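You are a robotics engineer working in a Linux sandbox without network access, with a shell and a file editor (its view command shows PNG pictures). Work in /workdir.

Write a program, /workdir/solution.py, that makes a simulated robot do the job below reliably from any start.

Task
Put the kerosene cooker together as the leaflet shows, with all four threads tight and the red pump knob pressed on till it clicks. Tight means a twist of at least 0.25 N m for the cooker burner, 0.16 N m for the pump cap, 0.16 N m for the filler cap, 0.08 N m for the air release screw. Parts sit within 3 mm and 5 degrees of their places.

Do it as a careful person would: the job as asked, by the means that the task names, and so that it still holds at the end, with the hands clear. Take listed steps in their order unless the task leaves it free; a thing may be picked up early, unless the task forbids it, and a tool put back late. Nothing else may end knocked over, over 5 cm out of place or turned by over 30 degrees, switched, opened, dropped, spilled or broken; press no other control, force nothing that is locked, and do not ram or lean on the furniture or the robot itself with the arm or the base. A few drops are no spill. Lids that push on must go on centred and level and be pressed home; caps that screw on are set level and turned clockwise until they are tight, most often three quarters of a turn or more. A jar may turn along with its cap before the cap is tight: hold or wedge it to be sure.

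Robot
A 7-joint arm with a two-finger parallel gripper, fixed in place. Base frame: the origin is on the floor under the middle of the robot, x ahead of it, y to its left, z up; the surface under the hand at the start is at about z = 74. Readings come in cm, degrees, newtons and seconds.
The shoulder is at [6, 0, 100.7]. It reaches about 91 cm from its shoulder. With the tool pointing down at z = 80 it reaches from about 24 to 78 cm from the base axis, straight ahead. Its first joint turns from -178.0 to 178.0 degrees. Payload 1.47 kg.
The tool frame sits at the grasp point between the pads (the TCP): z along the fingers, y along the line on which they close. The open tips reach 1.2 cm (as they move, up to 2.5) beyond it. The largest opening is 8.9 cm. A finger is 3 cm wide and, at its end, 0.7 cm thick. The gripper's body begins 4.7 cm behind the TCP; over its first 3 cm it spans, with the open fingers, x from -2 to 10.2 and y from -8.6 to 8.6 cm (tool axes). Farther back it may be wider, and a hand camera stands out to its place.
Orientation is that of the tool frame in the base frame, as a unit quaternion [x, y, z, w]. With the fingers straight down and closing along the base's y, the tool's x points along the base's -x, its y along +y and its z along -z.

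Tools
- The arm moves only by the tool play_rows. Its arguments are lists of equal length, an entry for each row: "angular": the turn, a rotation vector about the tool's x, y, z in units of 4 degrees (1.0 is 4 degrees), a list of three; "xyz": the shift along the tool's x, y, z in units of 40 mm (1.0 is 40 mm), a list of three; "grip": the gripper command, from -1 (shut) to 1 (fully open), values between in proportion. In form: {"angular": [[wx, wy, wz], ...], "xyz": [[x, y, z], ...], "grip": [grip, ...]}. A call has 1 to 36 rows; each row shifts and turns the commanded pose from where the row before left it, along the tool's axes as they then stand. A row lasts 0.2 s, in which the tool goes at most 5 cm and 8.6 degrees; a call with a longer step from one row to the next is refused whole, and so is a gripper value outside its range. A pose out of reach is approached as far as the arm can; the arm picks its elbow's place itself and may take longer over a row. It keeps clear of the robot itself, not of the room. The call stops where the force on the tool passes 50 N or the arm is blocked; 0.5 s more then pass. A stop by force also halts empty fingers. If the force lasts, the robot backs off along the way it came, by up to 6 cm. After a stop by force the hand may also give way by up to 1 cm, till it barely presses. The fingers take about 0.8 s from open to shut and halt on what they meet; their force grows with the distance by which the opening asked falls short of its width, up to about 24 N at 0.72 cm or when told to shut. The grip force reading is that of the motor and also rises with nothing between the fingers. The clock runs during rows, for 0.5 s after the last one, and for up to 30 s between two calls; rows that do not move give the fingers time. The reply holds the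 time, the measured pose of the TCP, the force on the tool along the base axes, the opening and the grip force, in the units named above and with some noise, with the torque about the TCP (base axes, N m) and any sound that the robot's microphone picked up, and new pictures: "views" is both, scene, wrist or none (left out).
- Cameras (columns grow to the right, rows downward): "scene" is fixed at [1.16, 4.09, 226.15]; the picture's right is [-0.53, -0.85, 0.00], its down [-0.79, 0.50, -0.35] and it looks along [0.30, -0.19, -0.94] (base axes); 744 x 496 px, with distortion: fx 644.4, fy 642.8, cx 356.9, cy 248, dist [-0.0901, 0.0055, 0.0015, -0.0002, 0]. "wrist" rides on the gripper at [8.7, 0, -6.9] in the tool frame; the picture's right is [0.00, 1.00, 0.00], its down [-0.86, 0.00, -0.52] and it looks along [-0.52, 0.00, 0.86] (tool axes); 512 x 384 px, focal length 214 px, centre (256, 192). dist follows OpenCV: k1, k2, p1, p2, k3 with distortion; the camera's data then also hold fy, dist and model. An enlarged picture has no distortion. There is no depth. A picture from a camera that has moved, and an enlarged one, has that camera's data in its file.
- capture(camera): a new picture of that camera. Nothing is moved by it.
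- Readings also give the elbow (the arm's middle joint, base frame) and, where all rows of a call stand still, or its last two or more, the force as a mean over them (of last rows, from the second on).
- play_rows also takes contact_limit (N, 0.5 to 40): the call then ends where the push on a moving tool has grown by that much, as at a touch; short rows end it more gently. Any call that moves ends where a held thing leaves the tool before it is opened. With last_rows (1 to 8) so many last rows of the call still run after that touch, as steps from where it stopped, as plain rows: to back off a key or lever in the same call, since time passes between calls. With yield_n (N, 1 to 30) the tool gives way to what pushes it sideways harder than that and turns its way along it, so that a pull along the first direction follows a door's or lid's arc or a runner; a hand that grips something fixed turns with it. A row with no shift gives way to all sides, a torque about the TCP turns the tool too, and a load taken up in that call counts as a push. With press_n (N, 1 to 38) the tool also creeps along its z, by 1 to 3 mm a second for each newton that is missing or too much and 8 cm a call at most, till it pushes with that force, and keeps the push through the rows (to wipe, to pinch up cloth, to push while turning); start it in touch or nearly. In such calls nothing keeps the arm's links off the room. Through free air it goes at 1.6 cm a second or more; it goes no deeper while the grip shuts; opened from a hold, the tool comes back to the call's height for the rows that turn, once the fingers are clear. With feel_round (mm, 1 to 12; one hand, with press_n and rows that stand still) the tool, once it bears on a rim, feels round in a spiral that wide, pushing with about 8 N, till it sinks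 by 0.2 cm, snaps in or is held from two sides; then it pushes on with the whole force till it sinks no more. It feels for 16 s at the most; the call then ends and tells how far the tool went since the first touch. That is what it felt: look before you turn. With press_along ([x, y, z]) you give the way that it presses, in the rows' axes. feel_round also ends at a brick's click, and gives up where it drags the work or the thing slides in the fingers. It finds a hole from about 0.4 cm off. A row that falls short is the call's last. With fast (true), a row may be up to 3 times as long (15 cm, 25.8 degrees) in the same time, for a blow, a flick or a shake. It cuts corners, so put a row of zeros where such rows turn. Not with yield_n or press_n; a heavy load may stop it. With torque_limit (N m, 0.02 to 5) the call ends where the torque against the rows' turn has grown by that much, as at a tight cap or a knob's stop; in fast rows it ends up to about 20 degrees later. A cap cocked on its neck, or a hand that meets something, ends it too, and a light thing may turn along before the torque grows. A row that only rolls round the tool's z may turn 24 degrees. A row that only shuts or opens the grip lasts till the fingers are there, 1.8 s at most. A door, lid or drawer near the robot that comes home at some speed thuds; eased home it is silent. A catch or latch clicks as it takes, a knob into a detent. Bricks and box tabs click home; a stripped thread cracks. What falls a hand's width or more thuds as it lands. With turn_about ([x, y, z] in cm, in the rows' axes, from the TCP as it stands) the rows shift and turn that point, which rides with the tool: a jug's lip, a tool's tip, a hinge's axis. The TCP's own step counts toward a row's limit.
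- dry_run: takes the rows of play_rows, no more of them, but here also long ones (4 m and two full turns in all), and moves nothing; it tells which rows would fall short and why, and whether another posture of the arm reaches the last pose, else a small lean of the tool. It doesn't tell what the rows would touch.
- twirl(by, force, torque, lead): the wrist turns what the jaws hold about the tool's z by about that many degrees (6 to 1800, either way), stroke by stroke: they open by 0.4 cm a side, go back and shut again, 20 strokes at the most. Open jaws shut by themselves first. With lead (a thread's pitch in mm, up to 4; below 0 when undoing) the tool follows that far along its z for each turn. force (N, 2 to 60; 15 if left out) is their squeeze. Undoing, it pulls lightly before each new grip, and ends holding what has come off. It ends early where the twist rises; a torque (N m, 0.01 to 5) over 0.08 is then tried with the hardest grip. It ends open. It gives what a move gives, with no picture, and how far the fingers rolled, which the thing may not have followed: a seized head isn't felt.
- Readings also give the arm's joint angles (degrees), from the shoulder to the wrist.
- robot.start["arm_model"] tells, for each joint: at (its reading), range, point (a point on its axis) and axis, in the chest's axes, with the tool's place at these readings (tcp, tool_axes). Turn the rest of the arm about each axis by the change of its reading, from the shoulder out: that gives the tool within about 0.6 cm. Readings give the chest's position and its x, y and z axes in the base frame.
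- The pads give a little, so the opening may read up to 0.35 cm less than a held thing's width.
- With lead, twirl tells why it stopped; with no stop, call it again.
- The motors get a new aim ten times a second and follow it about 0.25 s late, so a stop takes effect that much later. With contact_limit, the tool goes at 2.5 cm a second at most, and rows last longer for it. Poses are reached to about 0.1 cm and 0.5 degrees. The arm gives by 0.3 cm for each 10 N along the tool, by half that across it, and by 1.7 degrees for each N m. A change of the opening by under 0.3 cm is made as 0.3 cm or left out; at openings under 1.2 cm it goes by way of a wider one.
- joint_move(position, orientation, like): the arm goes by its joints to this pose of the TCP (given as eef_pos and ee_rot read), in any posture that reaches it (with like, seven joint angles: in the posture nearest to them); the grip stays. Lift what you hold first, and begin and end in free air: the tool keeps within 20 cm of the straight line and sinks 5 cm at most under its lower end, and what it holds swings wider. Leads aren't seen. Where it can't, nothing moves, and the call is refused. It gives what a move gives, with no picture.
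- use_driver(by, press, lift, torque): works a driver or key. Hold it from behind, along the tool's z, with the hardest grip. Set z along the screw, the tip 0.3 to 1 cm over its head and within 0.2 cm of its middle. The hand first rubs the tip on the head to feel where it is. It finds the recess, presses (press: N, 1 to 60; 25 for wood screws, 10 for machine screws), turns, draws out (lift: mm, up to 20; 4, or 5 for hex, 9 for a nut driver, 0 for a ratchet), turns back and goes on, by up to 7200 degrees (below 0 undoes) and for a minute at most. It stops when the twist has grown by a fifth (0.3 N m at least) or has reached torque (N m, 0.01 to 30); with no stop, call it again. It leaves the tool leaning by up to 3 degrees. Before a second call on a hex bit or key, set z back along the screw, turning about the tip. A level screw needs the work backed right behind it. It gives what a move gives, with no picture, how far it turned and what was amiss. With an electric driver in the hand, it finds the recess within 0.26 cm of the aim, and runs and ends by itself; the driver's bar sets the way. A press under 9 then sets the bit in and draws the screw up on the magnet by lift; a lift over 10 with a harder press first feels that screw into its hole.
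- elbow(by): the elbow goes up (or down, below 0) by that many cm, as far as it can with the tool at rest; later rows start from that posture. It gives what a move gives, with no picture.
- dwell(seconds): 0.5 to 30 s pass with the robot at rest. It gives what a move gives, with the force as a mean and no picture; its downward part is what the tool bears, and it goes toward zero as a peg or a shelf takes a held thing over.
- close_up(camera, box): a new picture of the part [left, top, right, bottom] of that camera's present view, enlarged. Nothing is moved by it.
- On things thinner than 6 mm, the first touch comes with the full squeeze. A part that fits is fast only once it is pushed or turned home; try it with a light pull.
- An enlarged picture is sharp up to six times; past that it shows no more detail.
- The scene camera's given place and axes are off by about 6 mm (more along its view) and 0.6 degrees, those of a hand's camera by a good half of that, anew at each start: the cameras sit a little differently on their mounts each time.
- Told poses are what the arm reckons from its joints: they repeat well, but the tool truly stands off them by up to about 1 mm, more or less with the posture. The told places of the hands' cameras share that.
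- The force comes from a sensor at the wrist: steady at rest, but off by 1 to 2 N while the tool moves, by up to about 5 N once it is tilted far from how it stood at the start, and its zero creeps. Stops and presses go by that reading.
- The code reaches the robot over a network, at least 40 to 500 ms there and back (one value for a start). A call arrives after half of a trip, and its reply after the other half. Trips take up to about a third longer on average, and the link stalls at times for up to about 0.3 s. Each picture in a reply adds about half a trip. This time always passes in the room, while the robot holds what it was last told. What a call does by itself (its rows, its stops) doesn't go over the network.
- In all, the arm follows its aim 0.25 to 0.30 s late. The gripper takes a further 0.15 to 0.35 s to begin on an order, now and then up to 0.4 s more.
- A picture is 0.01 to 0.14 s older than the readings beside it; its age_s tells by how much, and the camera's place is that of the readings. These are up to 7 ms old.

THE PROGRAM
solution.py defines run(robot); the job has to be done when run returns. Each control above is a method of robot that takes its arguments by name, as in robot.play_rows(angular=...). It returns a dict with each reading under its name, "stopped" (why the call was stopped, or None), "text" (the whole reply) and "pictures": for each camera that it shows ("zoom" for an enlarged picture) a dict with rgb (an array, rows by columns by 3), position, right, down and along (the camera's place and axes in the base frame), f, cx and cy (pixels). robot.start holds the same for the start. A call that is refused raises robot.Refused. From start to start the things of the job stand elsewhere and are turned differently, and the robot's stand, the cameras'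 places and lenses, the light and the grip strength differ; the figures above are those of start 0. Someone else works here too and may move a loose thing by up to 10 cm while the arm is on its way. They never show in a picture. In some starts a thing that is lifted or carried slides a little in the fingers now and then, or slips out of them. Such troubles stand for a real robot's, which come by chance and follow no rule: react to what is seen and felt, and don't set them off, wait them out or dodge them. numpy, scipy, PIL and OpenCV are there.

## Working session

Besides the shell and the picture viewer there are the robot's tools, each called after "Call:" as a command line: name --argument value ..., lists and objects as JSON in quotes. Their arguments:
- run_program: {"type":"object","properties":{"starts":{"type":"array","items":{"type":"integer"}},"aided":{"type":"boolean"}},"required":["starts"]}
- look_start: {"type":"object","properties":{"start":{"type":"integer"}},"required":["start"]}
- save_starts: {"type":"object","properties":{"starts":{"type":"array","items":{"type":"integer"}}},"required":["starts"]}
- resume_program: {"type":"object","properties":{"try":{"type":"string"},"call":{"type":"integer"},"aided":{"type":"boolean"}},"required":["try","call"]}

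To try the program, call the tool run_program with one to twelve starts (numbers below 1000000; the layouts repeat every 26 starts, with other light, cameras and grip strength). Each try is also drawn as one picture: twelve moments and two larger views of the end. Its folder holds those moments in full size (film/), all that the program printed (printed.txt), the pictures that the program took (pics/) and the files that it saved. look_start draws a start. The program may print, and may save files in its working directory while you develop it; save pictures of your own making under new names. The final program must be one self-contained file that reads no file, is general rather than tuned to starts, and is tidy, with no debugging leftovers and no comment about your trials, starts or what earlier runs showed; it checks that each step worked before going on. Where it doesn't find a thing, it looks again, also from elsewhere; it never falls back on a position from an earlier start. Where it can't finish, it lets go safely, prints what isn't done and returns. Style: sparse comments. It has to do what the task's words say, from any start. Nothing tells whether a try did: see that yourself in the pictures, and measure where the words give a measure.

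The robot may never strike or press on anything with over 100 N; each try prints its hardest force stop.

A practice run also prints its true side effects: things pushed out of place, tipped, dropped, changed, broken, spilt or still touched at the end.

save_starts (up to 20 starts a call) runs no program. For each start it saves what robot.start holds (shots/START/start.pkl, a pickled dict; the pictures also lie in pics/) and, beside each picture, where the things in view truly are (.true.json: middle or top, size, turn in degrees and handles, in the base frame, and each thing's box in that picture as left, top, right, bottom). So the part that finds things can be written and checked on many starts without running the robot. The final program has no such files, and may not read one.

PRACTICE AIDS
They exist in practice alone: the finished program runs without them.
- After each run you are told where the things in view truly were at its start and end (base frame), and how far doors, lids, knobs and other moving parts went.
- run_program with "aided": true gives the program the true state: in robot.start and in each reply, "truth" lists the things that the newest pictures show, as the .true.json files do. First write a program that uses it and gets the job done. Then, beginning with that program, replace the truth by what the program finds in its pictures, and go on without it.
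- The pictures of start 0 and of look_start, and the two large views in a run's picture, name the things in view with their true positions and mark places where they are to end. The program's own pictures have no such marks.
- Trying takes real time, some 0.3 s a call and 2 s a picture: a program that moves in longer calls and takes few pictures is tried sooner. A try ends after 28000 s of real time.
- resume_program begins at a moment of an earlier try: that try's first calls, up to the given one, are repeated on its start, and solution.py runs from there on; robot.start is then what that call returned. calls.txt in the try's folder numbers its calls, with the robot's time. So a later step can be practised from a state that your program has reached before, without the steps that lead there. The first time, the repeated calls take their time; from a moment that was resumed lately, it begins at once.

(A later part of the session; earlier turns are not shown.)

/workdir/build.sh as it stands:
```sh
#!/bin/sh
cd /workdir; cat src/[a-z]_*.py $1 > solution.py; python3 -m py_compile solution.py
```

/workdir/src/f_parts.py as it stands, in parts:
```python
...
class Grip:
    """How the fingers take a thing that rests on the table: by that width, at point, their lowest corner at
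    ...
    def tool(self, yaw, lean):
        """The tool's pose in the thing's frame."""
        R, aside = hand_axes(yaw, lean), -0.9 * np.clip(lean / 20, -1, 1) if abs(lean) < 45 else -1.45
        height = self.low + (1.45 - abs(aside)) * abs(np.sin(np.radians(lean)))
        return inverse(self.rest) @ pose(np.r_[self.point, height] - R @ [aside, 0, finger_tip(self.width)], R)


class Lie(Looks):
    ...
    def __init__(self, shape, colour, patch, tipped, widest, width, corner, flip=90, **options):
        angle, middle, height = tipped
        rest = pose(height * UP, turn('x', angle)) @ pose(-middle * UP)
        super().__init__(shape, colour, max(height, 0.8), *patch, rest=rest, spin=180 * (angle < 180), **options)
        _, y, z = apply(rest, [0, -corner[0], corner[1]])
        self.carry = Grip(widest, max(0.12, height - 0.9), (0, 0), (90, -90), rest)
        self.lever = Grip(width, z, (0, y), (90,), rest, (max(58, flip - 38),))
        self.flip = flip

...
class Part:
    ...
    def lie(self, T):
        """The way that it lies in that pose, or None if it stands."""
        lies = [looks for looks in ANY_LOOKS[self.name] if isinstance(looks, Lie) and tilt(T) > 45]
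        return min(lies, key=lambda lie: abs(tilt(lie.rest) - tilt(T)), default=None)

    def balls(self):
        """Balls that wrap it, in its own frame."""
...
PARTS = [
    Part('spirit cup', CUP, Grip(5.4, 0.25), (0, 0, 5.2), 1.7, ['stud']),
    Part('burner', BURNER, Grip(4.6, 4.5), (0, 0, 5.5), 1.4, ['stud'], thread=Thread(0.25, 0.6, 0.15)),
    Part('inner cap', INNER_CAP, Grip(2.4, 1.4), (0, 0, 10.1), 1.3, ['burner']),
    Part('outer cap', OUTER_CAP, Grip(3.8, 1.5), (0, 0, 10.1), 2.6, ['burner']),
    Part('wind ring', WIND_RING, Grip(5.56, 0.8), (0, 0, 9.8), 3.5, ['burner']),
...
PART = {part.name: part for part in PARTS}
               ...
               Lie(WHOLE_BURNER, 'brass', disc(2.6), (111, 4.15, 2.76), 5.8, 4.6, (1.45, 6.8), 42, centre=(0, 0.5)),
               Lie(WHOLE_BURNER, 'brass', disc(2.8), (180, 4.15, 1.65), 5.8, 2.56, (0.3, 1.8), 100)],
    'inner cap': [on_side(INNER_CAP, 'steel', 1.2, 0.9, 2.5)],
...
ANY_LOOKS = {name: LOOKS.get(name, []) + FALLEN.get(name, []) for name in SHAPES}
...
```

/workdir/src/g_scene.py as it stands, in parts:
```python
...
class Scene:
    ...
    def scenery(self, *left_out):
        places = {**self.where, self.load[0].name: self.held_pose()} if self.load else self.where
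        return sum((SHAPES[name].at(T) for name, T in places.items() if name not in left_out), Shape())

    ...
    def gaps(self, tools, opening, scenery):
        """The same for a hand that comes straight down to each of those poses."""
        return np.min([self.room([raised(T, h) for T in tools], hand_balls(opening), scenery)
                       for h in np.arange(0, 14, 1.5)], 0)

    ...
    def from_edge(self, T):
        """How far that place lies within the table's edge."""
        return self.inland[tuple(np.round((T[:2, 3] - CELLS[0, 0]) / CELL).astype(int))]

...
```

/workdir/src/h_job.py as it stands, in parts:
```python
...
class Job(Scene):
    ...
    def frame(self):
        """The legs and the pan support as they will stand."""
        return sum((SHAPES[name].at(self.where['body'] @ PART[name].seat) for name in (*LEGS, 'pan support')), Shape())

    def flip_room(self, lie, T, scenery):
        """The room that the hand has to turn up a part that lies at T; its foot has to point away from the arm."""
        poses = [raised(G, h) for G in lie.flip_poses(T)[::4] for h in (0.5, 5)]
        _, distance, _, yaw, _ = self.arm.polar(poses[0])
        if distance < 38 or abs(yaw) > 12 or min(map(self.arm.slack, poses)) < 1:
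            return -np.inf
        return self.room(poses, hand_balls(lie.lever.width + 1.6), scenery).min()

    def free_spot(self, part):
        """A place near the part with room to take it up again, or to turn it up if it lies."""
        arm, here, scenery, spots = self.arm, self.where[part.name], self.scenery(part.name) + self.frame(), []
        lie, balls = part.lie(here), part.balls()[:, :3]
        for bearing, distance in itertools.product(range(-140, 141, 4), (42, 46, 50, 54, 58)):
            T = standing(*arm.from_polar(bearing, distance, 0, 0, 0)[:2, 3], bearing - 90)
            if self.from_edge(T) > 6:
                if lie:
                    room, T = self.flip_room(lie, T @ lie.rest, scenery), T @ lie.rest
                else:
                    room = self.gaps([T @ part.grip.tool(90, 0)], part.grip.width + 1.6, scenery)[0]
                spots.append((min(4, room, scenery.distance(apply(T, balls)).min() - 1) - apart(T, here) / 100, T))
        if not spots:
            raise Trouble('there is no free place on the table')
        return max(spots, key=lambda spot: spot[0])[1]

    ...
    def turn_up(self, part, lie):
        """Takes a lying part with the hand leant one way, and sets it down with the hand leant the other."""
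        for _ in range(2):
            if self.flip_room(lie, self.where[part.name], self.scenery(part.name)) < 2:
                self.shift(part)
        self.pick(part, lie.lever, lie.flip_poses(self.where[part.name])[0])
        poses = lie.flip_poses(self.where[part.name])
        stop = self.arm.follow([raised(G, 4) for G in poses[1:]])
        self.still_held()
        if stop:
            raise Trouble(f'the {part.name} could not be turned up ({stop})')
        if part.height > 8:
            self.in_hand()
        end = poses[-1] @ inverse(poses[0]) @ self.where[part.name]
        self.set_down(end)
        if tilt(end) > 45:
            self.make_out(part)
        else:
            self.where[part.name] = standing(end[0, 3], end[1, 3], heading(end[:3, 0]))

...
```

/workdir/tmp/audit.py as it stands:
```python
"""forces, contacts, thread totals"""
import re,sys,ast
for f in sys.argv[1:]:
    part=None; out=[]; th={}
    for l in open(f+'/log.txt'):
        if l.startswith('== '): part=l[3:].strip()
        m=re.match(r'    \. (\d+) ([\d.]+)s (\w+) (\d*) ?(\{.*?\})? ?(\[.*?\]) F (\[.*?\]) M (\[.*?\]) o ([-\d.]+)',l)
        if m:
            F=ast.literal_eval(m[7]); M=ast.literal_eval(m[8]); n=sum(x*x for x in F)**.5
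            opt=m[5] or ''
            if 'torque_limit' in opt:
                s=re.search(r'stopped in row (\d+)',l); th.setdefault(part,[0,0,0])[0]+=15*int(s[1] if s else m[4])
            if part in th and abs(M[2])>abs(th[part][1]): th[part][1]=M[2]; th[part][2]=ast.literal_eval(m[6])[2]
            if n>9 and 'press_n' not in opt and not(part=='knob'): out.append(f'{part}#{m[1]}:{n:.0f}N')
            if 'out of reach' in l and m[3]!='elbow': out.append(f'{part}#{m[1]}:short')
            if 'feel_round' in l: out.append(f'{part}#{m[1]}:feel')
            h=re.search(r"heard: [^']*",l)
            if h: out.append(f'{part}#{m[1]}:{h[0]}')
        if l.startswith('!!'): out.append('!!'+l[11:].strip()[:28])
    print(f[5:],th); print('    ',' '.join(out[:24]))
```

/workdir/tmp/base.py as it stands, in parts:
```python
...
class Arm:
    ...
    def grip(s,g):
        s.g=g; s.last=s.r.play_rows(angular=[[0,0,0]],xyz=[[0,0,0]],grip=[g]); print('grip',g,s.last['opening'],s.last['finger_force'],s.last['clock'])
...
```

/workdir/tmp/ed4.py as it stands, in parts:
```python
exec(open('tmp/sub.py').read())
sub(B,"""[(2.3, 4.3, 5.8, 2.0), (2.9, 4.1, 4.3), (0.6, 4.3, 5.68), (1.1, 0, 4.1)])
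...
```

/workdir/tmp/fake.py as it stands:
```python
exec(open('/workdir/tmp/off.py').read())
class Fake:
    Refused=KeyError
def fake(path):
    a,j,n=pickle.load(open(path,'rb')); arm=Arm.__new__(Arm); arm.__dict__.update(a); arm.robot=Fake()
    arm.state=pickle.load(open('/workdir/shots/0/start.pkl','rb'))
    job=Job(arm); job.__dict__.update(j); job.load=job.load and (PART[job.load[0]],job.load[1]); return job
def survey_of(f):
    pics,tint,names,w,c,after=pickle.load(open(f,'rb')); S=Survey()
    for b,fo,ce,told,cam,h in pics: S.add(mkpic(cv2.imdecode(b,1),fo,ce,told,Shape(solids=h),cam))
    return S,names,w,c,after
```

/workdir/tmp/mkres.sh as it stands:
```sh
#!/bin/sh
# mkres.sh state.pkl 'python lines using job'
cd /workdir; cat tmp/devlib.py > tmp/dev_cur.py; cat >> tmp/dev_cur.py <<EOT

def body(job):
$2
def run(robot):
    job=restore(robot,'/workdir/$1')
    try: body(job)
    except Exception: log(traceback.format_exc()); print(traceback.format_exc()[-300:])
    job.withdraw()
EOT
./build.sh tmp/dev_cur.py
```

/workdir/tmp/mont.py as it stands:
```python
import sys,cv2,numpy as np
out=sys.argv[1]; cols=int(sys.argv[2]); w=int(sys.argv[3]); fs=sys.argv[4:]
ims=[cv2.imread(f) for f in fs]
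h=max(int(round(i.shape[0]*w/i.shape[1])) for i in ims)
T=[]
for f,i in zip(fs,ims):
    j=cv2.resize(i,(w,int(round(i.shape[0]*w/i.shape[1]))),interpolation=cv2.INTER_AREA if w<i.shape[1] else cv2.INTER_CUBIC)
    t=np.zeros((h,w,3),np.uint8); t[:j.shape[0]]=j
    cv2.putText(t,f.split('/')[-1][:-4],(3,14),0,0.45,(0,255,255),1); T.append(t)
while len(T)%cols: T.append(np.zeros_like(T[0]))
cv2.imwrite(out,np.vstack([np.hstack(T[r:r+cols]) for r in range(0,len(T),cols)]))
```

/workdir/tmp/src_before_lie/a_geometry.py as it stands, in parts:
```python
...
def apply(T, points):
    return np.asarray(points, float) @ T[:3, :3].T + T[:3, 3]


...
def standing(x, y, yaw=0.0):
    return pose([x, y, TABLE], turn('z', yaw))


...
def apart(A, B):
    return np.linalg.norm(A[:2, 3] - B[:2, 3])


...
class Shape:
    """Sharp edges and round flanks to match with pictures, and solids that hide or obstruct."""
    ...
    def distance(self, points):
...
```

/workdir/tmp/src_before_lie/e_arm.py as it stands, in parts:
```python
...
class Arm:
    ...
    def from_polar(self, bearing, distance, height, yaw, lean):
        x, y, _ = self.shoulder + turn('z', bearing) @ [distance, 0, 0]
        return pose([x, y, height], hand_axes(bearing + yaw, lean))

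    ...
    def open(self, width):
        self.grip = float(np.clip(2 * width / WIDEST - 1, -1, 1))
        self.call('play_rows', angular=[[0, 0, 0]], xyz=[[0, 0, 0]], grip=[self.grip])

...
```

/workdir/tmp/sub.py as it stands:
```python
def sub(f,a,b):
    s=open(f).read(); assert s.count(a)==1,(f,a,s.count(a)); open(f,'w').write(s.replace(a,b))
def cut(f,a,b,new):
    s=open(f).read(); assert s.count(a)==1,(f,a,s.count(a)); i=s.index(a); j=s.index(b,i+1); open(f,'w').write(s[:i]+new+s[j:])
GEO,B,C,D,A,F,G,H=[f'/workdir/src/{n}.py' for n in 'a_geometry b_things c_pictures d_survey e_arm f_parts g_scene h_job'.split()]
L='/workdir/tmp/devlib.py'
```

```bash
cd /workdir && cat tmp/t8.py; ls shots/0 shots/0/pics; cat > tmp/t17.py <<'EOF'
exec(open('/workdir/tmp/fake.py').read())
job=fake('runs/025_start3/s0240.pkl')
for n in ('outer cap','air screw'):
    part=PART[n]; lie=part.lie(job.where[n]); sc=job.scenery(n); out=[]
    for b,d in itertools.product(range(-140,141,4),(38.5,42,46,50,54,58,62)):
        T=standing(*job.arm.from_polar(b,d,0,0,0)[:2,3],b-90)
        if job.from_edge(T)>3:
            out.append((round(job.flip_room(lie,T@lie.rest,sc+job.frame()),1),round(job.flip_room(lie,T@lie.rest,sc),1),round(sc.distance(T[:3,3]).item(),1),round(job.from_edge(T)),b,d))
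    out.sort(key=lambda o:-min(o[1],o[2]-3)); print(n,[tuple(map(float,o)) for o in out[:8]])
EOF
python3 tmp/t17.py
```

```text
exec(open('/workdir/tmp/fake.py').read())
import json
base=fake(sorted(glob.glob('runs/019_start108/s0*.pkl'))[0])
for s in range(26):
    st=pickle.load(open(f'shots/{s}/start.pkl','rb'))
    tr=json.load(open(glob.glob(f'shots/{s}/pics/*scene.true.json')[0]))
    tr=tr if isinstance(tr,list) else tr.get('things',tr)
    w=true_where(tr)
    class R: start=st; Refused=KeyError
    job=Job(Arm(R)); job.where=w; job.inland=np.full(CELLS.shape[:2],10.)
    if 'body' not in w: print(s,'no body'); continue
    out=[]
    for n in ('air screw','filler cap','pump cap','knob'):
        if n not in w: out.append(n+'?'); continue
        part=PART[n]; here=w[n]; grip=WING_ENDS if tilt(here)>45 else part.grip
        d=job.frame().distance(here[:3,3]+15*UP)
        if d<12:
            takes=[here@grip.tool(yaw,lean) for yaw in grip.sides or range(0,360,15) for lean in (0,8,15)]
            out.append(f'{n} d{d:.1f} w{job.best_tool(takes,grip.width+1.6,job.frame(),7)[0]:.1f}')
    far=max(job.arm.polar(w['body']@pose([*q,0]))[1] for q in (VALVE,PUMP))
    print(s,f'far {far:.1f}',out)
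shots/0:
pics
start.pkl

shots/0/pics:
000_scene.json
000_scene.png
000_scene.true.json
000_wrist.json
000_wrist.png
000_wrist.true.json
outer cap [(4.3, 4.3, 10.0, 3.0, 96.0, 54.0), (3.1, 3.1, 8.3, 3.0, 92.0, 50.0), (2.5, 2.5, 7.7, 6.0, 92.0, 54.0), (0.9, 0.9, 4.5, 4.0, 4.0, 46.0), (-0.6, 0.6, 6.0, 5.0, 84.0, 46.0), (0.5, 0.5, 3.9, 9.0, 88.0, 54.0), (0.3, 0.3, 5.2, 6.0, 88.0, 50.0), (-0.8, -0.3, 2.7, 8.0, 84.0, 50.0)]
air screw [(2.3, 2.3, 8.3, 3.0, 92.0, 50.0), (1.2, 1.2, 4.5, 4.0, 4.0, 46.0), (0.7, 0.7, 5.2, 6.0, 88.0, 50.0), (-0.7, 0.6, 6.0, 5.0, 84.0, 46.0), (-0.0, -0.0, 4.0, 5.0, 0.0, 50.0), (-0.2, -0.2, 3.8, 12.0, 24.0, 46.0), (-0.7, -0.6, 2.7, 8.0, 84.0, 50.0), (0.1, 0.1, 2.4, 7.0, 4.0, 50.0)]
```

```bash
cd /workdir && cat > tmp/t17.py <<'EOF'
exec(open('/workdir/tmp/fake.py').read())
def best(job,n,lie,sc,edge,dists,step,yaws=(0,)):
    out=[]; part=PART[n]
    for b,d in itertools.product(range(-140,141,step),dists):
      for y in yaws:
        T=standing(*job.arm.from_polar(b,d,0,0,0)[:2,3],b-90+y)
        if job.from_edge(T)>edge:
            g=sc.distance(apply(T@lie.rest,part.balls()[:,:3])).min()-1
            if g>1: out.append(min(g,job.flip_room(lie,T@lie.rest,sc)))
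    out=np.sort(out)[::-1]; return round(float(out[0]),1) if len(out) else None
for r in sorted(glob.glob('runs/019_*')+glob.glob('runs/020_*')):
    f=sorted(glob.glob(r+'/s0*.pkl'))
    if not f: continue
    job=fake(f[0]); res=[]
    for n in ('burner','air screw'):
        for p in PARTS:
            if p.name==n: break
            job.where[p.name]=job.where['body']@p.seat
        sc=job.scenery(n)+(job.frame() if n=='air screw' else Shape()); lie=[l for l in ANY_LOOKS[n] if isinstance(l,Lie)][0]
        res.append((n,best(job,n,lie,sc,6,(42,46,50,54,58),4),best(job,n,lie,sc,3.5,(39,42,45,48,51,54,57,60),3),best(job,n,lie,sc,3.5,(39,42,45,48,51,54,57,60),3,(-11,0,11))))
    print(r[5:],res,flush=True)
EOF
python3 tmp/t17.py
```

```text
019_start104 [('burner', 7.4, 9.5, 10.3), ('air screw', 5.0, 8.5, 9.0)]
019_start105 [('burner', 2.6, 4.3, 6.0), ('air screw', -0.1, 6.7, 6.9)]
019_start106 [('burner', 5.0, 6.2, 7.4), ('air screw', 19.2, 26.2, 26.2)]
019_start107 [('burner', 2.7, 4.5, 4.8), ('air screw', 0.4, 4.1, 4.1)]
019_start108 [('burner', 6.8, 8.0, 9.3), ('air screw', 7.2, 14.5, 14.5)]
019_start109 [('burner', 8.4, 11.4, 12.3), ('air screw', 5.2, 7.5, 8.6)]
019_start110 [('burner', 13.4, 16.2, 16.2), ('air screw', 10.4, 17.0, 17.0)]
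019_start111 [('burner', 1.3, 3.2, 4.1), ('air screw', -0.4, 1.3, 2.2)]
020_start112 [('burner', 7.2, 8.7, 9.3), ('air screw', 18.7, 20.4, 20.4)]
020_start113 [('burner', 7.5, 9.1, 9.9), ('air screw', 4.6, 8.2, 11.0)]
020_start115 [('burner', 5.1, 10.8, 10.8), ('air screw', 0.9, 5.1, 7.4)]
020_start120 [('burner', 3.2, 5.0, 5.4), ('air screw', 3.8, 8.3, 9.3)]
020_start122 [('burner', 8.0, 12.8, 13.2), ('air screw', 0.0, 5.3, 7.8)]
020_start123 [('burner', 5.5, 8.7, 9.3), ('air screw', 9.3, 11.8, 12.8)]
```

```bash
cd /workdir && cat > tmp/e1.py <<'EOF'
exec(open('tmp/sub.py').read())
cut(H,"        for bearing, distance in itertools.product(range(-140, 141, 4)","        if not spots:",'''        for bearing, distance in itertools.product(range(-141, 142, 3), range(42, 61, 3)):
            T = standing(*arm.from_polar(bearing, distance, 0, 0, 0)[:2, 3], bearing - 90)
            edge = self.from_edge(T)
            if edge > 3.5:
                if lie:
                    room, T = self.flip_room(lie, T @ lie.rest, scenery), T @ lie.rest
                else:
                    room = self.gaps([T @ part.grip.tool(90, 0)], part.grip.width + 1.6, scenery)[0]
                room = min(3, room, scenery.distance(apply(T, balls)).min() - 1)
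                spots.append((room + min(edge, 9) / 6 - apart(T, here) / 100, T))
''')
sub(H,'''        for _ in range(2):
            if self.flip_room(lie, self.where[part.name], self.scenery(part.name)) < 2:''','''        for least in (2, 0):
            if self.flip_room(lie, self.where[part.name], self.scenery(part.name)) < least:''')
EOF
python3 tmp/e1.py
tmp/mkres.sh runs/021_start3/s0220.pkl "    job.where['burner']=standing(43.7,56.5)
    for n in ('burner','outer cap'): job.carrier.pop(n,None); job.make_out(PART[n])
    job.carrier.pop('leg 4',None)
    save(job,'found')
    job.do(PARTS[0])
    for n in ('burner','outer cap'):
        log('==',n)
        try:
            for _ in range(3):
                if lie:=PART[n].lie(job.where[n]): job.turn_up(PART[n],lie)
            job.make_out(PART[n]); log('RESULT',n,tilt(job.where[n]))
        except Trouble as t: log(traceback.format_exc()); job.recover(t)
        save(job,n)"
```

```text
(no output)
```

Call:
resume_program --try "021_start3" --call 220

```text
start 3: the program ran to its end; ended at 836 s after 131 calls; force stops 0; side effects: none; picture: runs/026_start3/film.png
truly, at the start (base frame, cm): kerosene cooker body middle [32.1, 37.1, 80.1], turned -48.0 degrees; spirit cup middle [20.5, 77.1, 74.7], turned -135.0 degrees; inner burner cap middle [5.5, 50.9, 75.2], turned 144.0 degrees; outer burner cap middle [35.1, 67.1, 75.6], turned -82.0 degrees; wind ring middle [14.5, 53.9, 75.3], turned -4.0 degrees; cooker leg middle [14.8, 70.7, 81.6], turned -45.0 degrees; cooker leg middle [18.6, 67.0, 81.6], turned -45.0 degrees; cooker leg middle [22.4, 63.1, 81.6], turned -45.0 degrees; cooker leg middle [26.2, 59.4, 81.6], turned -45.0 degrees; pan support middle [62.2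, 23.4, 75.0], turned -126.0 degrees; pump plunger middle [52.0, 11.7, 79.5], turned -50.0 degrees; cooker burner middle [8.1, 64.8, 76.9], turned 40.0 degrees; pump cap middle [49.0, 42.0, 74.7], turned -127.0 degrees; pump knob middle [65.1, 7.4, 75.0], turned 130.0 degrees; filler cap middle [55.9, 3.8, 74.8], turned -119.0 degrees; air release screw middle [62.8, -3.7, 74.7], turned -36.0 degrees
truly, at the end (base frame, cm): kerosene cooker body middle [32.1, 37.1, 80.1], turned -48.0 degrees; spirit cup middle [27.6, 42.0, 79.9], turned -123.0 degrees; inner burner cap middle [42.3, 50.9, 75.2], turned 113.0 degrees; outer burner cap middle [5.7, 52.9, 75.6], turned -46.0 degrees; wind ring middle [14.5, 53.9, 75.3], turned -4.0 degrees; cooker leg middle [12.0, 73.3, 81.6], turned -47.0 degrees; cooker leg middle [56.2, 36.5, 81.0], turned -108.0 degrees; cooker leg middle [19.1, 65.4, 81.6], turned -50.0 degrees; cooker leg middle [22.2, 61.5, 81.7], turned -55.0 degrees; pan support middle [62.2, 23.4, 75.0], turned -126.0 degrees; pump plunger middle [50.5, 31.4, 74.8], turned -6.0 degrees; cooker burner middle [-0.7, 62.0, 76.9], turned 41.0 degrees; pump cap middle [59.8, 4.0, 74.7], turned -158.0 degrees; pump knob middle [8.0, 62.1, 75.0], turned -142.0 degrees; filler cap middle [68.2, 0.6, 74.8], turned -116.0 degrees; air release screw middle [62.8, -3.7, 74.7], turned -36.0 degrees
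```

```bash
cd /workdir && cat > tmp/M <<'EOF'
#!/bin/sh
# short log
tmp/L $1 ${2:-170} | grep -v "^  File\|^ *[~^][~^]\|^    [a-z]\|^$\|elbow\|^## saved"
EOF
chmod +x tmp/M; tmp/M runs/026_start3 | sed -n '/== burner/,$p' | head -90
```

```text
== burner
-- free_spot burner [-0.7, 63.5] 1.4cpu
-- plan burner [57.0, 68.0, 78.0, -80.0, 8.0] 0.4cpu
    . 266 638.4s rows 1 {'contact_limit': 10} [42.91, 56.88, 85.28] F [-0.4, -0.1, 0.1] M [0.01, -0.07, -0.01] o 7.41 0.1  
  fit 14 burner@ score 0.55 n 207 x [-0.04, 0.02, -0.02] at [46.26, 55.45, 75.17] tilt 68
    . 269 643.3s rows 5 {'contact_limit': 8} [42.76, 56.87, 82.95] F [-0.7, -0.2, -0.1] M [0.01, -0.09, 0.01] o 7.41 0.1  
  fit 15 burner@ score 0.53 n 209 x [-0.02, -0.02, 0.03] at [46.24, 55.44, 75.17] tilt 68
    . 272 650.0s rows 17 {'contact_limit': 6} [42.7, 56.81, 78.15] F [-0.2, 0.0, 0.1] M [-0.01, -0.02, -0.01] o 7.41 0.1  
    . 276 663.2s rows 2 {'contact_limit': 10} [-0.23, 59.7, 83.23] F [-0.3, -0.7, -1.4] M [0.09, -0.03, 0.0] o 5.68 27.8  
  fit 16 burner@ score 0.6 n 173 x [-0.06] at [-0.6, 63.5, 80.21] tilt 67
  fit 17 burner@ score 0.6 n 177 x [-0.06, -0.03, -0.46] at [-0.6, 63.51, 80.2] tilt 68
  fit 18 burner@ score 0.6 n 177 x [-0.0, -0.06, -0.03, -0.48] at [-0.6, 63.51, 80.2] tilt 68
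    . 280 671.6s rows 9 {'contact_limit': 8} [-0.26, 59.62, 78.94] F [-0.6, -0.3, -1.3] M [0.03, -0.08, -0.02] o 5.68 28.1  
    . 281 673.9s rows 9 {'contact_limit': 3} [-0.28, 59.67, 78.18] F [-0.6, 0.0, 0.3] M [0.03, -0.08, -0.02] o 5.68 27.5  ['stopped in row 8: the force on the tool change
  fit 19 burner@ score 0.55 n 300 x [-0.03, 0.0, 0.57] at [-0.73, 63.48, 75.17] tilt 68
    . 289 688.5s rows 7 {'contact_limit': 8} [-0.07, 57.25, 81.86] F [-0.7, -0.5, -0.2] M [0.07, -0.06, -0.11] o 6.19 0.0  
  fit 20 burner@ score 0.6 n 294 x [0.03, -0.02, 0.2] at [-0.72, 63.46, 75.17] tilt 68
    . 294 697.0s rows 13 {'contact_limit': 6} [-0.03, 57.22, 78.11] F [-0.7, -0.3, 0.1] M [0.0, -0.06, -0.1] o 6.19 0.0  
    . 298 707.5s rows 7 {'contact_limit': 8} [-0.63, 62.37, 81.55] F [-0.6, -0.1, -1.3] M [0.0, -0.07, 0.0] o 4.56 27.9  
    . 299 709.9s rows 9 {'contact_limit': 3} [-0.65, 62.45, 80.97] F [-0.9, -0.4, 0.3] M [0.05, -0.1, 0.01] o 4.56 27.8  ['stopped in row 8: the force on the tool change'
  fit 21 burner score 0.71 n 378 x [-0.05, -0.09] at [-0.6, 62.09, 74.0]
  fit 22 burner@ score 0.19 n 599 x [-1.51, -1.85, 145.67] at [-3.15, 57.83, 75.17] tilt 68
  fit 23 burner@ score 0.16 n 439 x [0.13, 0.02, 31.55] at [-2.09, 64.36, 78.25] tilt 111
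  fit 24 burner@ score 0.18 n 385 x [-0.06, 0.5] at [-0.68, 62.68, 79.8] tilt 180
RESULT burner 0.0
== outer cap
-- free_spot outer cap [6.0, 52.6] 1.1cpu
-- plan outer cap [58.0, 59.0, 77.0, 98.0, 0.0] 0.4cpu
    . 310 751.3s rows 5 {'contact_limit': 10} [37.01, 50.23, 84.45] F [-1.0, -0.6, -0.3] M [0.06, -0.13, -0.01] o 5.41 0.1  
  fit 25 outer cap@ score 0.61 n 196 x [0.01, 0.03, 0.06] at [35.43, 51.03, 75.9] tilt 90
    . 313 756.2s rows 7 {'contact_limit': 8} [36.83, 50.42, 81.27] F [-1.0, -0.1, 0.1] M [-0.01, -0.14, -0.01] o 5.41 0.1  
  fit 26 outer cap@ score 0.59 n 190 x [-0.02, 0.01, 0.03] at [35.41, 51.04, 75.9] tilt 90
    . 316 762.2s rows 13 {'contact_limit': 6} [36.93, 50.39, 77.36] F [-1.0, -0.4, -0.4] M [0.05, -0.11, -0.02] o 5.41 0.0  
    . 320 771.7s rows 2 {'contact_limit': 10} [6.03, 51.0, 82.4] F [-0.9, -0.2, -0.4] M [0.02, -0.12, -0.01] o 3.77 28.3  
  fit 27 outer cap@ score 0.61 n 181 x [-0.07] at [6.04, 52.56, 80.9] tilt 90
  fit 28 outer cap@ score 0.6 n 181 x [-0.07, -0.01, -0.21] at [6.04, 52.56, 80.89] tilt 90
  fit 29 outer cap@ score 0.6 n 181 x [-0.02, -0.07, -0.03, -0.21] at [6.03, 52.54, 80.87] tilt 90
    . 323 778.2s rows 9 {'contact_limit': 8} [6.02, 51.0, 78.14] F [-1.1, -0.1, -0.7] M [0.0, -0.14, 0.0] o 3.77 27.6  
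    . 324 780.6s rows 9 {'contact_limit': 3} [6.03, 51.02, 77.41] F [-1.2, -0.3, -0.3] M [0.05, -0.18, -0.01] o 3.77 28.2  ['stopped in row 8: the force on the tool chang
  fit 30 outer cap@ score 0.56 n 162 x [-0.32, 0.06, -0.09] at [5.69, 52.65, 75.9] tilt 90
    . 332 794.8s rows 8 {'contact_limit': 8} [5.66, 49.66, 80.09] F [-1.3, -0.3, -0.1] M [0.03, -0.09, -0.18] o 5.37 0.0  
  fit 31 outer cap@ score 0.61 n 161 x [0.01, -0.02, -0.01] at [5.7, 52.63, 75.9] tilt 90
    . 335 800.2s rows 11 {'contact_limit': 6} [5.74, 49.65, 76.92] F [-1.1, -0.2, -0.3] M [0.06, -0.08, -0.15] o 5.37 0.1  
    . 339 810.4s rows 7 {'contact_limit': 8} [5.78, 53.93, 77.77] F [-1.0, 0.1, -0.4] M [-0.03, -0.1, 0.06] o 3.77 28.0  
    . 340 812.6s rows 10 {'contact_limit': 3} [5.78, 53.99, 77.12] F [-1.1, -0.1, 0.0] M [-0.04, -0.12, 0.07] o 3.77 27.5  ['stopped in row 7: the force on the tool chang
  fit 32 outer cap score 0.72 n 304 x [0.1, 0.05] at [5.8, 52.99, 74.0]
  fit 33 outer cap@ score 0.18 n 362 x [0.25, 0.19, -44.22] at [7.05, 54.28, 75.9] tilt 90
RESULT outer cap 0.0
== END None
```

```bash
cd /workdir && tmp/mkres.sh runs/021_start8/s0241.pkl "    job.where['burner']=standing(59,35); job.where['plunger']=standing(52,26); job.where['leg 1']=standing(49,14); job.where['leg 4']=standing(45,15)
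    for part in PARTS: job.do(part)"
```

```text
(no output)
```

Call:
resume_program --try "021_start8" --call 241

```text
start 8: the program ran to its end; ended at 1148 s after 212 calls; force stops 0; side effects: none; picture: runs/027_start8/film.png
truly, at the start (base frame, cm): kerosene cooker body middle [49.2, -5.4, 80.1], turned -88.0 degrees; spirit cup middle [30.8, 1.8, 74.7], turned -61.0 degrees; inner burner cap middle [30.5, 8.7, 75.2], turned 21.0 degrees; outer burner cap middle [32.1, 27.2, 75.6], turned -93.0 degrees; wind ring middle [35.2, 18.2, 75.3], turned 23.0 degrees; cooker leg middle [61.5, 31.3, 81.6], turned -86.0 degrees; cooker leg middle [61.9, 26.0, 81.6], turned -86.0 degrees; cooker leg middle [62.3, 20.7, 81.6], turned -86.0 degrees; cooker leg middle [62.7, 15.4, 81.6], turned -86.0 degrees; pan support middle [53.3, -46.4, 75.0], turned 168.0 degrees; pump plunger middle [35.7, -27.5, 79.5], turned -113.0 degrees; cooker burner middle [39.7, 39.2, 76.9], turned 145.0 degrees; pump cap middle [29.8, -15.7, 74.7], turned -118.0 degrees; pump knob middle [35.0, -53.9, 75.0], turned -22.0 degrees; filler cap middle [31.0, -40.0, 74.8], turned 4.0 degrees; air release screw middle [46.6, -32.5, 74.7], turned 151.0 degrees
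truly, at the end (base frame, cm): kerosene cooker body middle [49.2, -5.4, 80.1], turned -88.0 degrees; spirit cup middle [49.0, 1.4, 79.9], turned -59.0 degrees; inner burner cap middle [39.2, 42.5, 75.2], turned 75.0 degrees; outer burner cap middle [32.7, -47.0, 75.6], turned 163.0 degrees; wind ring middle [35.2, 18.2, 75.3], turned 23.0 degrees; cooker leg middle [46.0, 13.5, 81.0], turned -103.0 degrees; cooker leg middle [61.9, 26.2, 81.6], turned -86.0 degrees; cooker leg middle [62.3, 20.8, 81.6], turned -86.0 degrees; cooker leg middle [50.4, 12.0, 81.0], turned -61.0 degrees; pan support middle [53.3, -46.4, 75.0], turned 168.0 degrees; pump plunger middle [52.5, 24.4, 74.8], turned 65.0 degrees; cooker burner middle [61.0, 36.8, 76.9], turned -55.0 degrees; pump cap middle [59.1, -31.4, 74.7], turned -122.0 degrees; pump knob middle [49.2, 24.9, 75.0], turned 66.0 degrees; filler cap middle [43.7, 31.3, 74.8], turned 114.0 degrees; air release screw middle [46.6, -32.5, 74.7], turned 151.0 degrees
burner: the burner is not where it was
burner: the burner is not where it was
burner: the burner is not where it was
burner: the burner is not where it was
burner: the burner is not where it was
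burner: the burner is not where it was
^^
  File "solution.py", line 1252, in pick
    self.close_on(self.check(part, 0.4) @ tool, grip.width, part.name)
    ~~~~~~~~~~~~~^^^^^^^^^^^^^^^^^^^^^^^^^^^^^^^^^^^^^^^^^^^^^^^^^^^^^
  File "solution.py", line 1239, in close_on
    raise Lost(name)
<run_path>.Lost: the burner is not where it was
```

```bash
cd /workdir && python3 tmp/audit.py runs/027_start8; tmp/M runs/027_start8 | grep -v "^    \. \|viewpoint" | head -100
```

```text
027_start8 {}
     !!the burner is not where it w !!the burner is not where it w !!the burner is not where it w !!the burner is not where it w !!the burner is not where it w
== spirit cup
-- plan spirit cup [4.0, 25.0, 77.0, -4.0, -8.0] 0.8cpu
  fit 1 spirit cup score 0.72 n 162 x [0.03, 0.06] at [30.83, 1.8, 74.0]
  fit 2 spirit cup score 0.69 n 162 x [-0.02, 0.02] at [30.82, 1.81, 74.0]
  fit 3 spirit cup score 0.6 n 162 x [-0.05] at [48.99, 1.31, 87.35]
  fit 4 spirit cup score 0.61 n 162 x [-0.05, 0.0, 0.33] at [48.98, 1.31, 87.35]
  fit 5 spirit cup score 0.61 n 162 x [-0.04, -0.05, -0.02, 0.5] at [48.94, 1.31, 87.32]
  fit 6 stud score 0.65 n 66 x [-0.01, 0.04] at [49.03, 1.36, 74.0]
  fit 7 spirit cup score 0.71 n 155 x [-0.04, -0.02] at [48.99, 1.34, 79.2]
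== burner
-- plan burner [33.0, 64.0, 81.0, -78.0, 0.0] 0.1cpu
  fit 8 burner score 0.05 n 188 x [1.13, 0.03] at [60.13, 35.03, 74.0]
!! TROUBLE the burner is not where it was
-- note 287 missing [] {'burner': [61.0, 36.7, 0, 180]} 25cpu
  fit 9 burner score 0.14 n 383 x [1.23, 0.46] at [62.08, 35.93, 74.0]
  fit 10 burner@ score 0.16 n 533 x [0.24, -0.54, -121.76] at [60.79, 33.52, 75.17] tilt 68
  fit 11 burner@ score 0.16 n 420 x [0.93, 0.19, -33.9] at [64.39, 36.01, 78.25] tilt 111
  fit 12 burner@ score 0.66 n 354 x [0.02, -0.01] at [61.01, 36.67, 79.8] tilt 180
-- free_spot burner [28.5, 39.0] 0.8cpu
-- plan burner [34.0, 66.0, 77.0, 0.0, -0.0] 0.2cpu
  fit 13 burner@ score 0.76 n 188 x [-0.01, 0.05] at [61.0, 36.72, 79.8] tilt 180
  fit 14 burner@ score 0.7 n 197 x [-0.0, -0.02] at [61.0, 36.7, 79.8] tilt 180
!! TROUBLE the burner is not where it was
-- note 320 missing [] {'burner': [61.0, 36.7, 0, 180]} 26cpu
  fit 15 burner score 0.14 n 384 x [1.17, 0.48] at [62.07, 35.95, 74.0]
  fit 16 burner@ score 0.15 n 532 x [0.25, -0.46, -121.05] at [60.9, 33.52, 75.17] tilt 68
  fit 17 burner@ score 0.14 n 416 x [0.95, 0.17, -33.13] at [64.4, 35.98, 78.25] tilt 111
  fit 18 burner@ score 0.69 n 355 x [-0.01, -0.01] at [61.01, 36.66, 79.8] tilt 180
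-- free_spot burner [28.5, 39.0] 0.8cpu
-- plan burner [34.0, 66.0, 77.0, -0.0, 0.0] 0.2cpu
  fit 19 burner@ score 0.75 n 187 x [-0.03, 0.05] at [60.99, 36.71, 79.8] tilt 180
  fit 20 burner@ score 0.72 n 197 x [-0.02, 0.01] at [60.97, 36.72, 79.8] tilt 180
!! TROUBLE the burner is not where it was
-- note 360 missing [] {'burner': [61.0, 36.7, 0, 180]} 26cpu
  fit 21 burner score 0.14 n 384 x [0.97, 0.53] at [61.97, 36.15, 74.0]
  fit 22 burner@ score 0.16 n 532 x [0.25, -0.45, -121.27] at [60.86, 33.53, 75.17] tilt 68
  fit 23 burner@ score 0.17 n 416 x [0.98, 0.2, -32.91] at [64.41, 36.0, 78.25] tilt 111
  fit 24 burner@ score 0.67 n 354 x [-0.01, 0.03] at [61.01, 36.68, 79.8] tilt 180
-- free_spot burner [28.5, 39.0] 0.7cpu
-- plan burner [34.0, 66.0, 77.0, -0.0, 0.0] 0.2cpu
  fit 25 burner@ score 0.75 n 187 x [-0.01, 0.05] at [61.0, 36.73, 79.8] tilt 180
  fit 26 burner@ score 0.71 n 197 x [-0.01, -0.04] at [60.99, 36.69, 79.8] tilt 180
!! TROUBLE the burner is not where it was
-- note 397 missing [] {'burner': [61.0, 36.7, 0, 180]} 25cpu
  fit 27 burner score 0.13 n 383 x [0.94, 0.45] at [61.88, 36.16, 74.0]
  fit 28 burner@ score 0.16 n 534 x [0.24, -0.5, -122.27] at [60.78, 33.54, 75.17] tilt 68
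  fit 29 burner@ score 0.17 n 419 x [0.98, 0.18, -33.08] at [64.39, 36.01, 78.25] tilt 111
  fit 30 burner@ score 0.68 n 355 x [0.02, 0.0] at [61.0, 36.68, 79.8] tilt 180
-- free_spot burner [28.5, 39.0] 0.8cpu
-- plan burner [34.0, 66.0, 77.0, 0.0, 0.0] 0.2cpu
  fit 31 burner@ score 0.75 n 188 x [0.02, 0.07] at [61.02, 36.75, 79.8] tilt 180
  fit 32 burner@ score 0.71 n 197 x [-0.04, -0.02] at [60.99, 36.73, 79.8] tilt 180
!! TROUBLE the burner is not where it was
-- note 430 missing [] {'burner': [61.0, 36.7, 0, 180]} 28cpu
  fit 33 burner score 0.14 n 383 x [1.15, 0.56] at [62.08, 36.09, 74.0]
  fit 34 burner@ score 0.15 n 535 x [0.18, -0.52, -121.25] at [60.76, 33.61, 75.17] tilt 68
  fit 35 burner@ score 0.16 n 419 x [0.91, 0.23, -32.63] at [64.38, 36.15, 78.25] tilt 111
  fit 36 burner@ score 0.67 n 357 x [-0.0, 0.03] at [61.0, 36.75, 79.8] tilt 180
-- free_spot burner [28.5, 39.0] 0.8cpu
-- plan burner [34.0, 66.0, 77.0, -0.0, 0.0] 0.2cpu
  fit 37 burner@ score 0.75 n 188 x [-0.01, 0.03] at [60.98, 36.78, 79.8] tilt 180
  fit 38 burner@ score 0.71 n 197 x [-0.0, 0.02] at [60.98, 36.8, 79.8] tilt 180
Traceback (most recent call last):
<run_path>.Lost: the burner is not where it was
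Traceback (most recent call last):
<run_path>.Lost: the burner is not where it was
== END None
```

```bash
cd /workdir && sed -n '/fit 14 burner/,/TROUBLE/p' runs/027_start8/log.txt | cut -c1-220; python3 tmp/mont.py tmp/m.png 3 480 runs/027_start8/f012_0* runs/027_start8/f014_0* runs/022_start3/c_burner67_0.jpg
```

```text
  fit 14 burner@ score 0.7 n 197 x [-0.0, -0.02] at [61.0, 36.7, 79.8] tilt 180
    . 303 744.0s rows 9 {'contact_limit': 6} [60.99, 36.69, 79.24] F [-1.4, 0.8, 2.2] M [-0.08, -0.1, -0.02] o 7.4 0.2  ['stopped in row 4: the force on the tool change']
!! TROUBLE the burner is not where it was
```

View /workdir/tmp/m.png

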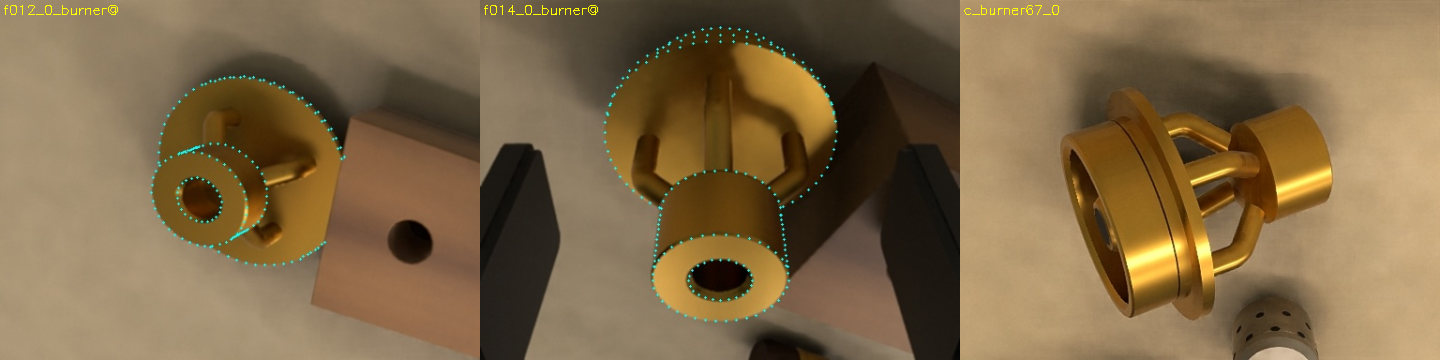

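```bash
cd /workdir && cat > tmp/e1.py <<'EOF'
exec(open('tmp/sub.py').read())
sub(F,'''        self.carry = Grip(widest, max(0.12, height - 0.9), (0, 0), (90, -90), rest)
''','''        self.carry = Grip(widest, max(0.12, height - 0.9), (0, 0), (90, -90), rest) if angle < 180 \\
            else Grip(width, z + 0.2, rest=rest)
''')
sub(F,"5.8, 2.56, (0.3, 1.8), 100)","5.8, 2.56, (0.3, 1.6), 100)")
EOF
python3 tmp/e1.py; tmp/mkres.sh runs/021_start8/s0241.pkl "    job.where['plunger']=standing(52,26); job.where['leg 1']=standing(49,14); job.where['leg 4']=standing(45,15)
    job.where['burner']=standing(61,36.5); job.make_out(PART['burner'])
    for part in PARTS: job.do(part)"
```

```text
(no output)
```

Call:
resume_program --try "021_start8" --call 241

```text
start 8: the program ran to its end; ended at 810 s after 103 calls; force stops 0; side effects: none; picture: runs/028_start8/film.png
truly, at the start (base frame, cm): kerosene cooker body middle [49.2, -5.4, 80.1], turned -88.0 degrees; spirit cup middle [30.8, 1.8, 74.7], turned -61.0 degrees; inner burner cap middle [30.5, 8.7, 75.2], turned 21.0 degrees; outer burner cap middle [32.1, 27.2, 75.6], turned -93.0 degrees; wind ring middle [35.2, 18.2, 75.3], turned 23.0 degrees; cooker leg middle [61.5, 31.3, 81.6], turned -86.0 degrees; cooker leg middle [61.9, 26.0, 81.6], turned -86.0 degrees; cooker leg middle [62.3, 20.7, 81.6], turned -86.0 degrees; cooker leg middle [62.7, 15.4, 81.6], turned -86.0 degrees; pan support middle [53.3, -46.4, 75.0], turned 168.0 degrees; pump plunger middle [35.7, -27.5, 79.5], turned -113.0 degrees; cooker burner middle [39.7, 39.2, 76.9], turned 145.0 degrees; pump cap middle [29.8, -15.7, 74.7], turned -118.0 degrees; pump knob middle [35.0, -53.9, 75.0], turned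 -22.0 degrees; filler cap middle [31.0, -40.0, 74.8], turned 4.0 degrees; air release screw middle [46.6, -32.5, 74.7], turned 151.0 degrees
truly, at the end (base frame, cm): kerosene cooker body middle [49.2, -5.4, 80.1], turned -88.0 degrees; spirit cup middle [49.0, 1.4, 79.9], turned -59.0 degrees; inner burner cap middle [39.2, 42.5, 75.2], turned 75.0 degrees; outer burner cap middle [32.7, -47.0, 75.6], turned 163.0 degrees; wind ring middle [35.2, 18.2, 75.3], turned 23.0 degrees; cooker leg middle [46.0, 13.5, 81.0], turned -103.0 degrees; cooker leg middle [61.9, 26.0, 81.6], turned -86.0 degrees; cooker leg middle [62.3, 20.6, 81.6], turned -86.0 degrees; cooker leg middle [50.4, 12.0, 81.0], turned -61.0 degrees; pan support middle [53.3, -46.4, 75.0], turned 168.0 degrees; pump plunger middle [52.5, 24.4, 74.8], turned 65.0 degrees; cooker burner middle [28.5, 39.0, 76.9], turned -24.0 degrees; pump cap middle [59.1, -31.4, 74.7], turned -122.0 degrees; pump knob middle [49.2, 24.9, 75.0], turned 66.0 degrees; filler cap middle [43.7, 31.3, 74.8], turned 114.0 degrees; air release screw middle [46.6, -32.5, 74.7], turned 151.0 degrees
burner: something is in the way (fell short)
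burner: something is in the way (fell short)
burner: something is in the way (fell short)
burner: something is in the way (fell short)
burner: something is in the way (fell short)
burner: something is in the way (fell short)
 1252, in pick
    arm.edge_to(raised(self.check(part, 1.2) @ tool, clear + 1))
    ~~~~~~~~~~~^^^^^^^^^^^^^^^^^^^^^^^^^^^^^^^^^^^^^^^^^^^^^^^^^
  File "solution.py", line 737, in edge_to
    raise Trouble(f'something is in the way ({stop})')
<run_path>.Trouble: something is in the way (fell short)
```

```bash
cd /workdir && python3 tmp/audit.py runs/028_start8; tmp/M runs/028_start8 | grep  "^==\|^!!\|tilt\|note\|free_spot\|Trouble\|Lost" | head -100
```

```text
028_start8 {}
     burner#301:short !!something is in the way (fel burner#309:short !!something is in the way (fel burner#317:short !!something is in the way (fel burner#325:short !!something is in the way (fel burner#333:short !!something is in the way (fel burner#341:short
  fit 2 burner@ score 0.16 n 531 x [0.19, -0.33, -123.8] at [60.82, 33.48, 75.17] tilt 68
  fit 3 burner@ score 0.14 n 420 x [0.77, 0.29, -34.16] at [64.38, 35.99, 78.25] tilt 111
  fit 4 burner@ score 0.67 n 356 x [-0.14, 0.09] at [61.0, 36.67, 79.8] tilt 180
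== spirit cup
== burner
-- free_spot burner [28.5, 39.0] 0.8cpu
  fit 12 burner@ score 0.71 n 182 x [-0.01, 0.02] at [60.99, 36.69, 79.8] tilt 180
  fit 13 burner@ score 0.67 n 177 x [-0.02, 0.03] at [60.97, 36.72, 79.8] tilt 180
  fit 14 burner@ score 0.7 n 148 x [0.05] at [28.44, 39.0, 84.82] tilt 180
  fit 15 burner@ score 0.68 n 146 x [0.04, -0.02, 0.29] at [28.45, 39.01, 84.8] tilt 179
  fit 16 burner@ score 0.66 n 148 x [-0.07, 0.04, -0.08, -0.49] at [28.49, 38.94, 84.74] tilt 180
  fit 17 burner@ score 0.69 n 189 x [0.03, -0.06] at [28.53, 38.91, 79.8] tilt 180
!! TROUBLE something is in the way (fell short)
  fit 18 burner@ score 0.67 n 190 x [-0.0, -0.01] at [28.53, 38.9, 79.8] tilt 180
!! TROUBLE something is in the way (fell short)
  fit 19 burner@ score 0.67 n 189 x [-0.0, -0.0] at [28.53, 38.9, 79.8] tilt 180
!! TROUBLE something is in the way (fell short)
  fit 20 burner@ score 0.67 n 189 x [0.01, 0.02] at [28.53, 38.93, 79.8] tilt 180
!! TROUBLE something is in the way (fell short)
  fit 21 burner@ score 0.69 n 189 x [0.0, -0.03] at [28.54, 38.89, 79.8] tilt 180
!! TROUBLE something is in the way (fell short)
  fit 22 burner@ score 0.67 n 189 x [-0.0, 0.03] at [28.54, 38.92, 79.8] tilt 180
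<run_path>.Trouble: something is in the way (fell short)
<run_path>.Trouble: something is in the way (fell short)
== END None
```

```bash
cd /workdir && sed -n '/fit 16 burner/,/fit 18/p' runs/028_start8/log.txt | cut -c1-420
```

```text
  fit 16 burner@ score 0.66 n 148 x [-0.07, 0.04, -0.08, -0.49] at [28.49, 38.94, 84.74] tilt 180
    . 292 710.1s rows 9 {'contact_limit': 8} [28.51, 38.9, 81.71] F [-0.7, 0.3, -0.6] M [-0.03, -0.1, 0.0] o 2.48 27.6  
    . 293 712.6s rows 10 {'contact_limit': 3} [28.54, 38.94, 80.91] F [-0.6, 0.5, 0.7] M [-0.06, -0.09, 0.0] o 2.48 28.1  ['stopped in row 8: the force on the tool change']
    . 294 714.1s rows 1  [28.54, 38.94, 80.91] F [-0.68, 0.4, 0.38] M [-0.04, -0.1, 0.0] o 3.64 0.1  
    . 295 716.2s rows 6  [28.51, 38.91, 86.86] F [-0.7, 0.4, 0.2] M [-0.04, -0.11, 0.01] o 3.64 0.0  
    . 296 717.5s rows 1  [28.51, 38.93, 86.87] F [-0.62, 0.38, 0.1] M [-0.04, -0.1, 0.01] o 4.11 0.0  
    . 297 722.2s rows 18  [27.88, 37.89, 87.67] F [-0.6, 0.2, 0.1] M [-0.01, -0.03, -0.08] o 4.11 0.0 ['q', 19, -13, 44, 156, 175, 29, -166] 
    . 298 723.4s elbow  {'by': 20} [27.88, 37.9, 87.7] F [-0.5, 0.3, 0.3] M [-0.03, -0.01, -0.07] o 4.11 0.0 ['q', 19, -13, 44, 156, 175, 29, -166] ['out of reach, approached as far as the arm can: row 1']
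    . 299 724.8s dwell   [27.88, 37.9, 87.7] F [-0.42, 0.2, 0.36] M [-0.04, -0.02, -0.07] o 4.11 0.1  
  fit 17 burner@ score 0.69 n 189 x [0.03, -0.06] at [28.53, 38.91, 79.8] tilt 180
    . 301 730.2s rows 21 {'contact_limit': 8} [27.98, 37.88, 80.52] F [-0.4, 0.2, 0.5] M [-0.05, 0.0, -0.05] o 4.11 0.1  ["out of reach, approached as far as the arm can: row 16 (row 16: the arm would meet the robot's body; short by 0.4 cm and 0.0 degrees)"]
!! TROUBLE something is in the way (fell short)
## saved trouble 301
    . 302 732.7s rows 8  [27.91, 37.9, 88.53] F [-0.3, 0.3, 0.4] M [-0.06, 0.01, -0.07] o 4.11 0.0  
    . 303 733.8s rows 1  [27.92, 37.88, 88.5] F [-0.31, 0.3, 0.42] M [-0.04, 0.0, -0.06] o 4.11 0.0  
    . 304 735.1s rows 2  [27.92, 37.88, 88.5] F [-0.3, 0.3, 0.3] M [-0.04, -0.01, -0.06] o 4.11 0.1  
    . 305 736.4s rows 1 {'contact_limit': 10} [27.96, 37.84, 87.7] F [-0.4, 0.4, 0.5] M [-0.06, 0.0, -0.07] o 4.11 0.1  
    . 306 738.2s elbow  {'by': 20} [27.98, 37.84, 87.69] F [-0.3, 0.2, 0.5] M [-0.05, 0.01, -0.05] o 4.11 0.1 ['q', 15, -14, 48, 157, 174, 30, -165] ['out of reach, approached as far as the arm can: row 1']
    . 307 739.6s dwell   [27.96, 37.85, 87.69] F [-0.27, 0.14, 0.51] M [-0.05, 0.01, -0.04] o 4.11 0.0  
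  fit 18 burner@ score 0.67 n 190 x [-0.0, -0.01] at [28.53, 38.9, 79.8] tilt 180
```

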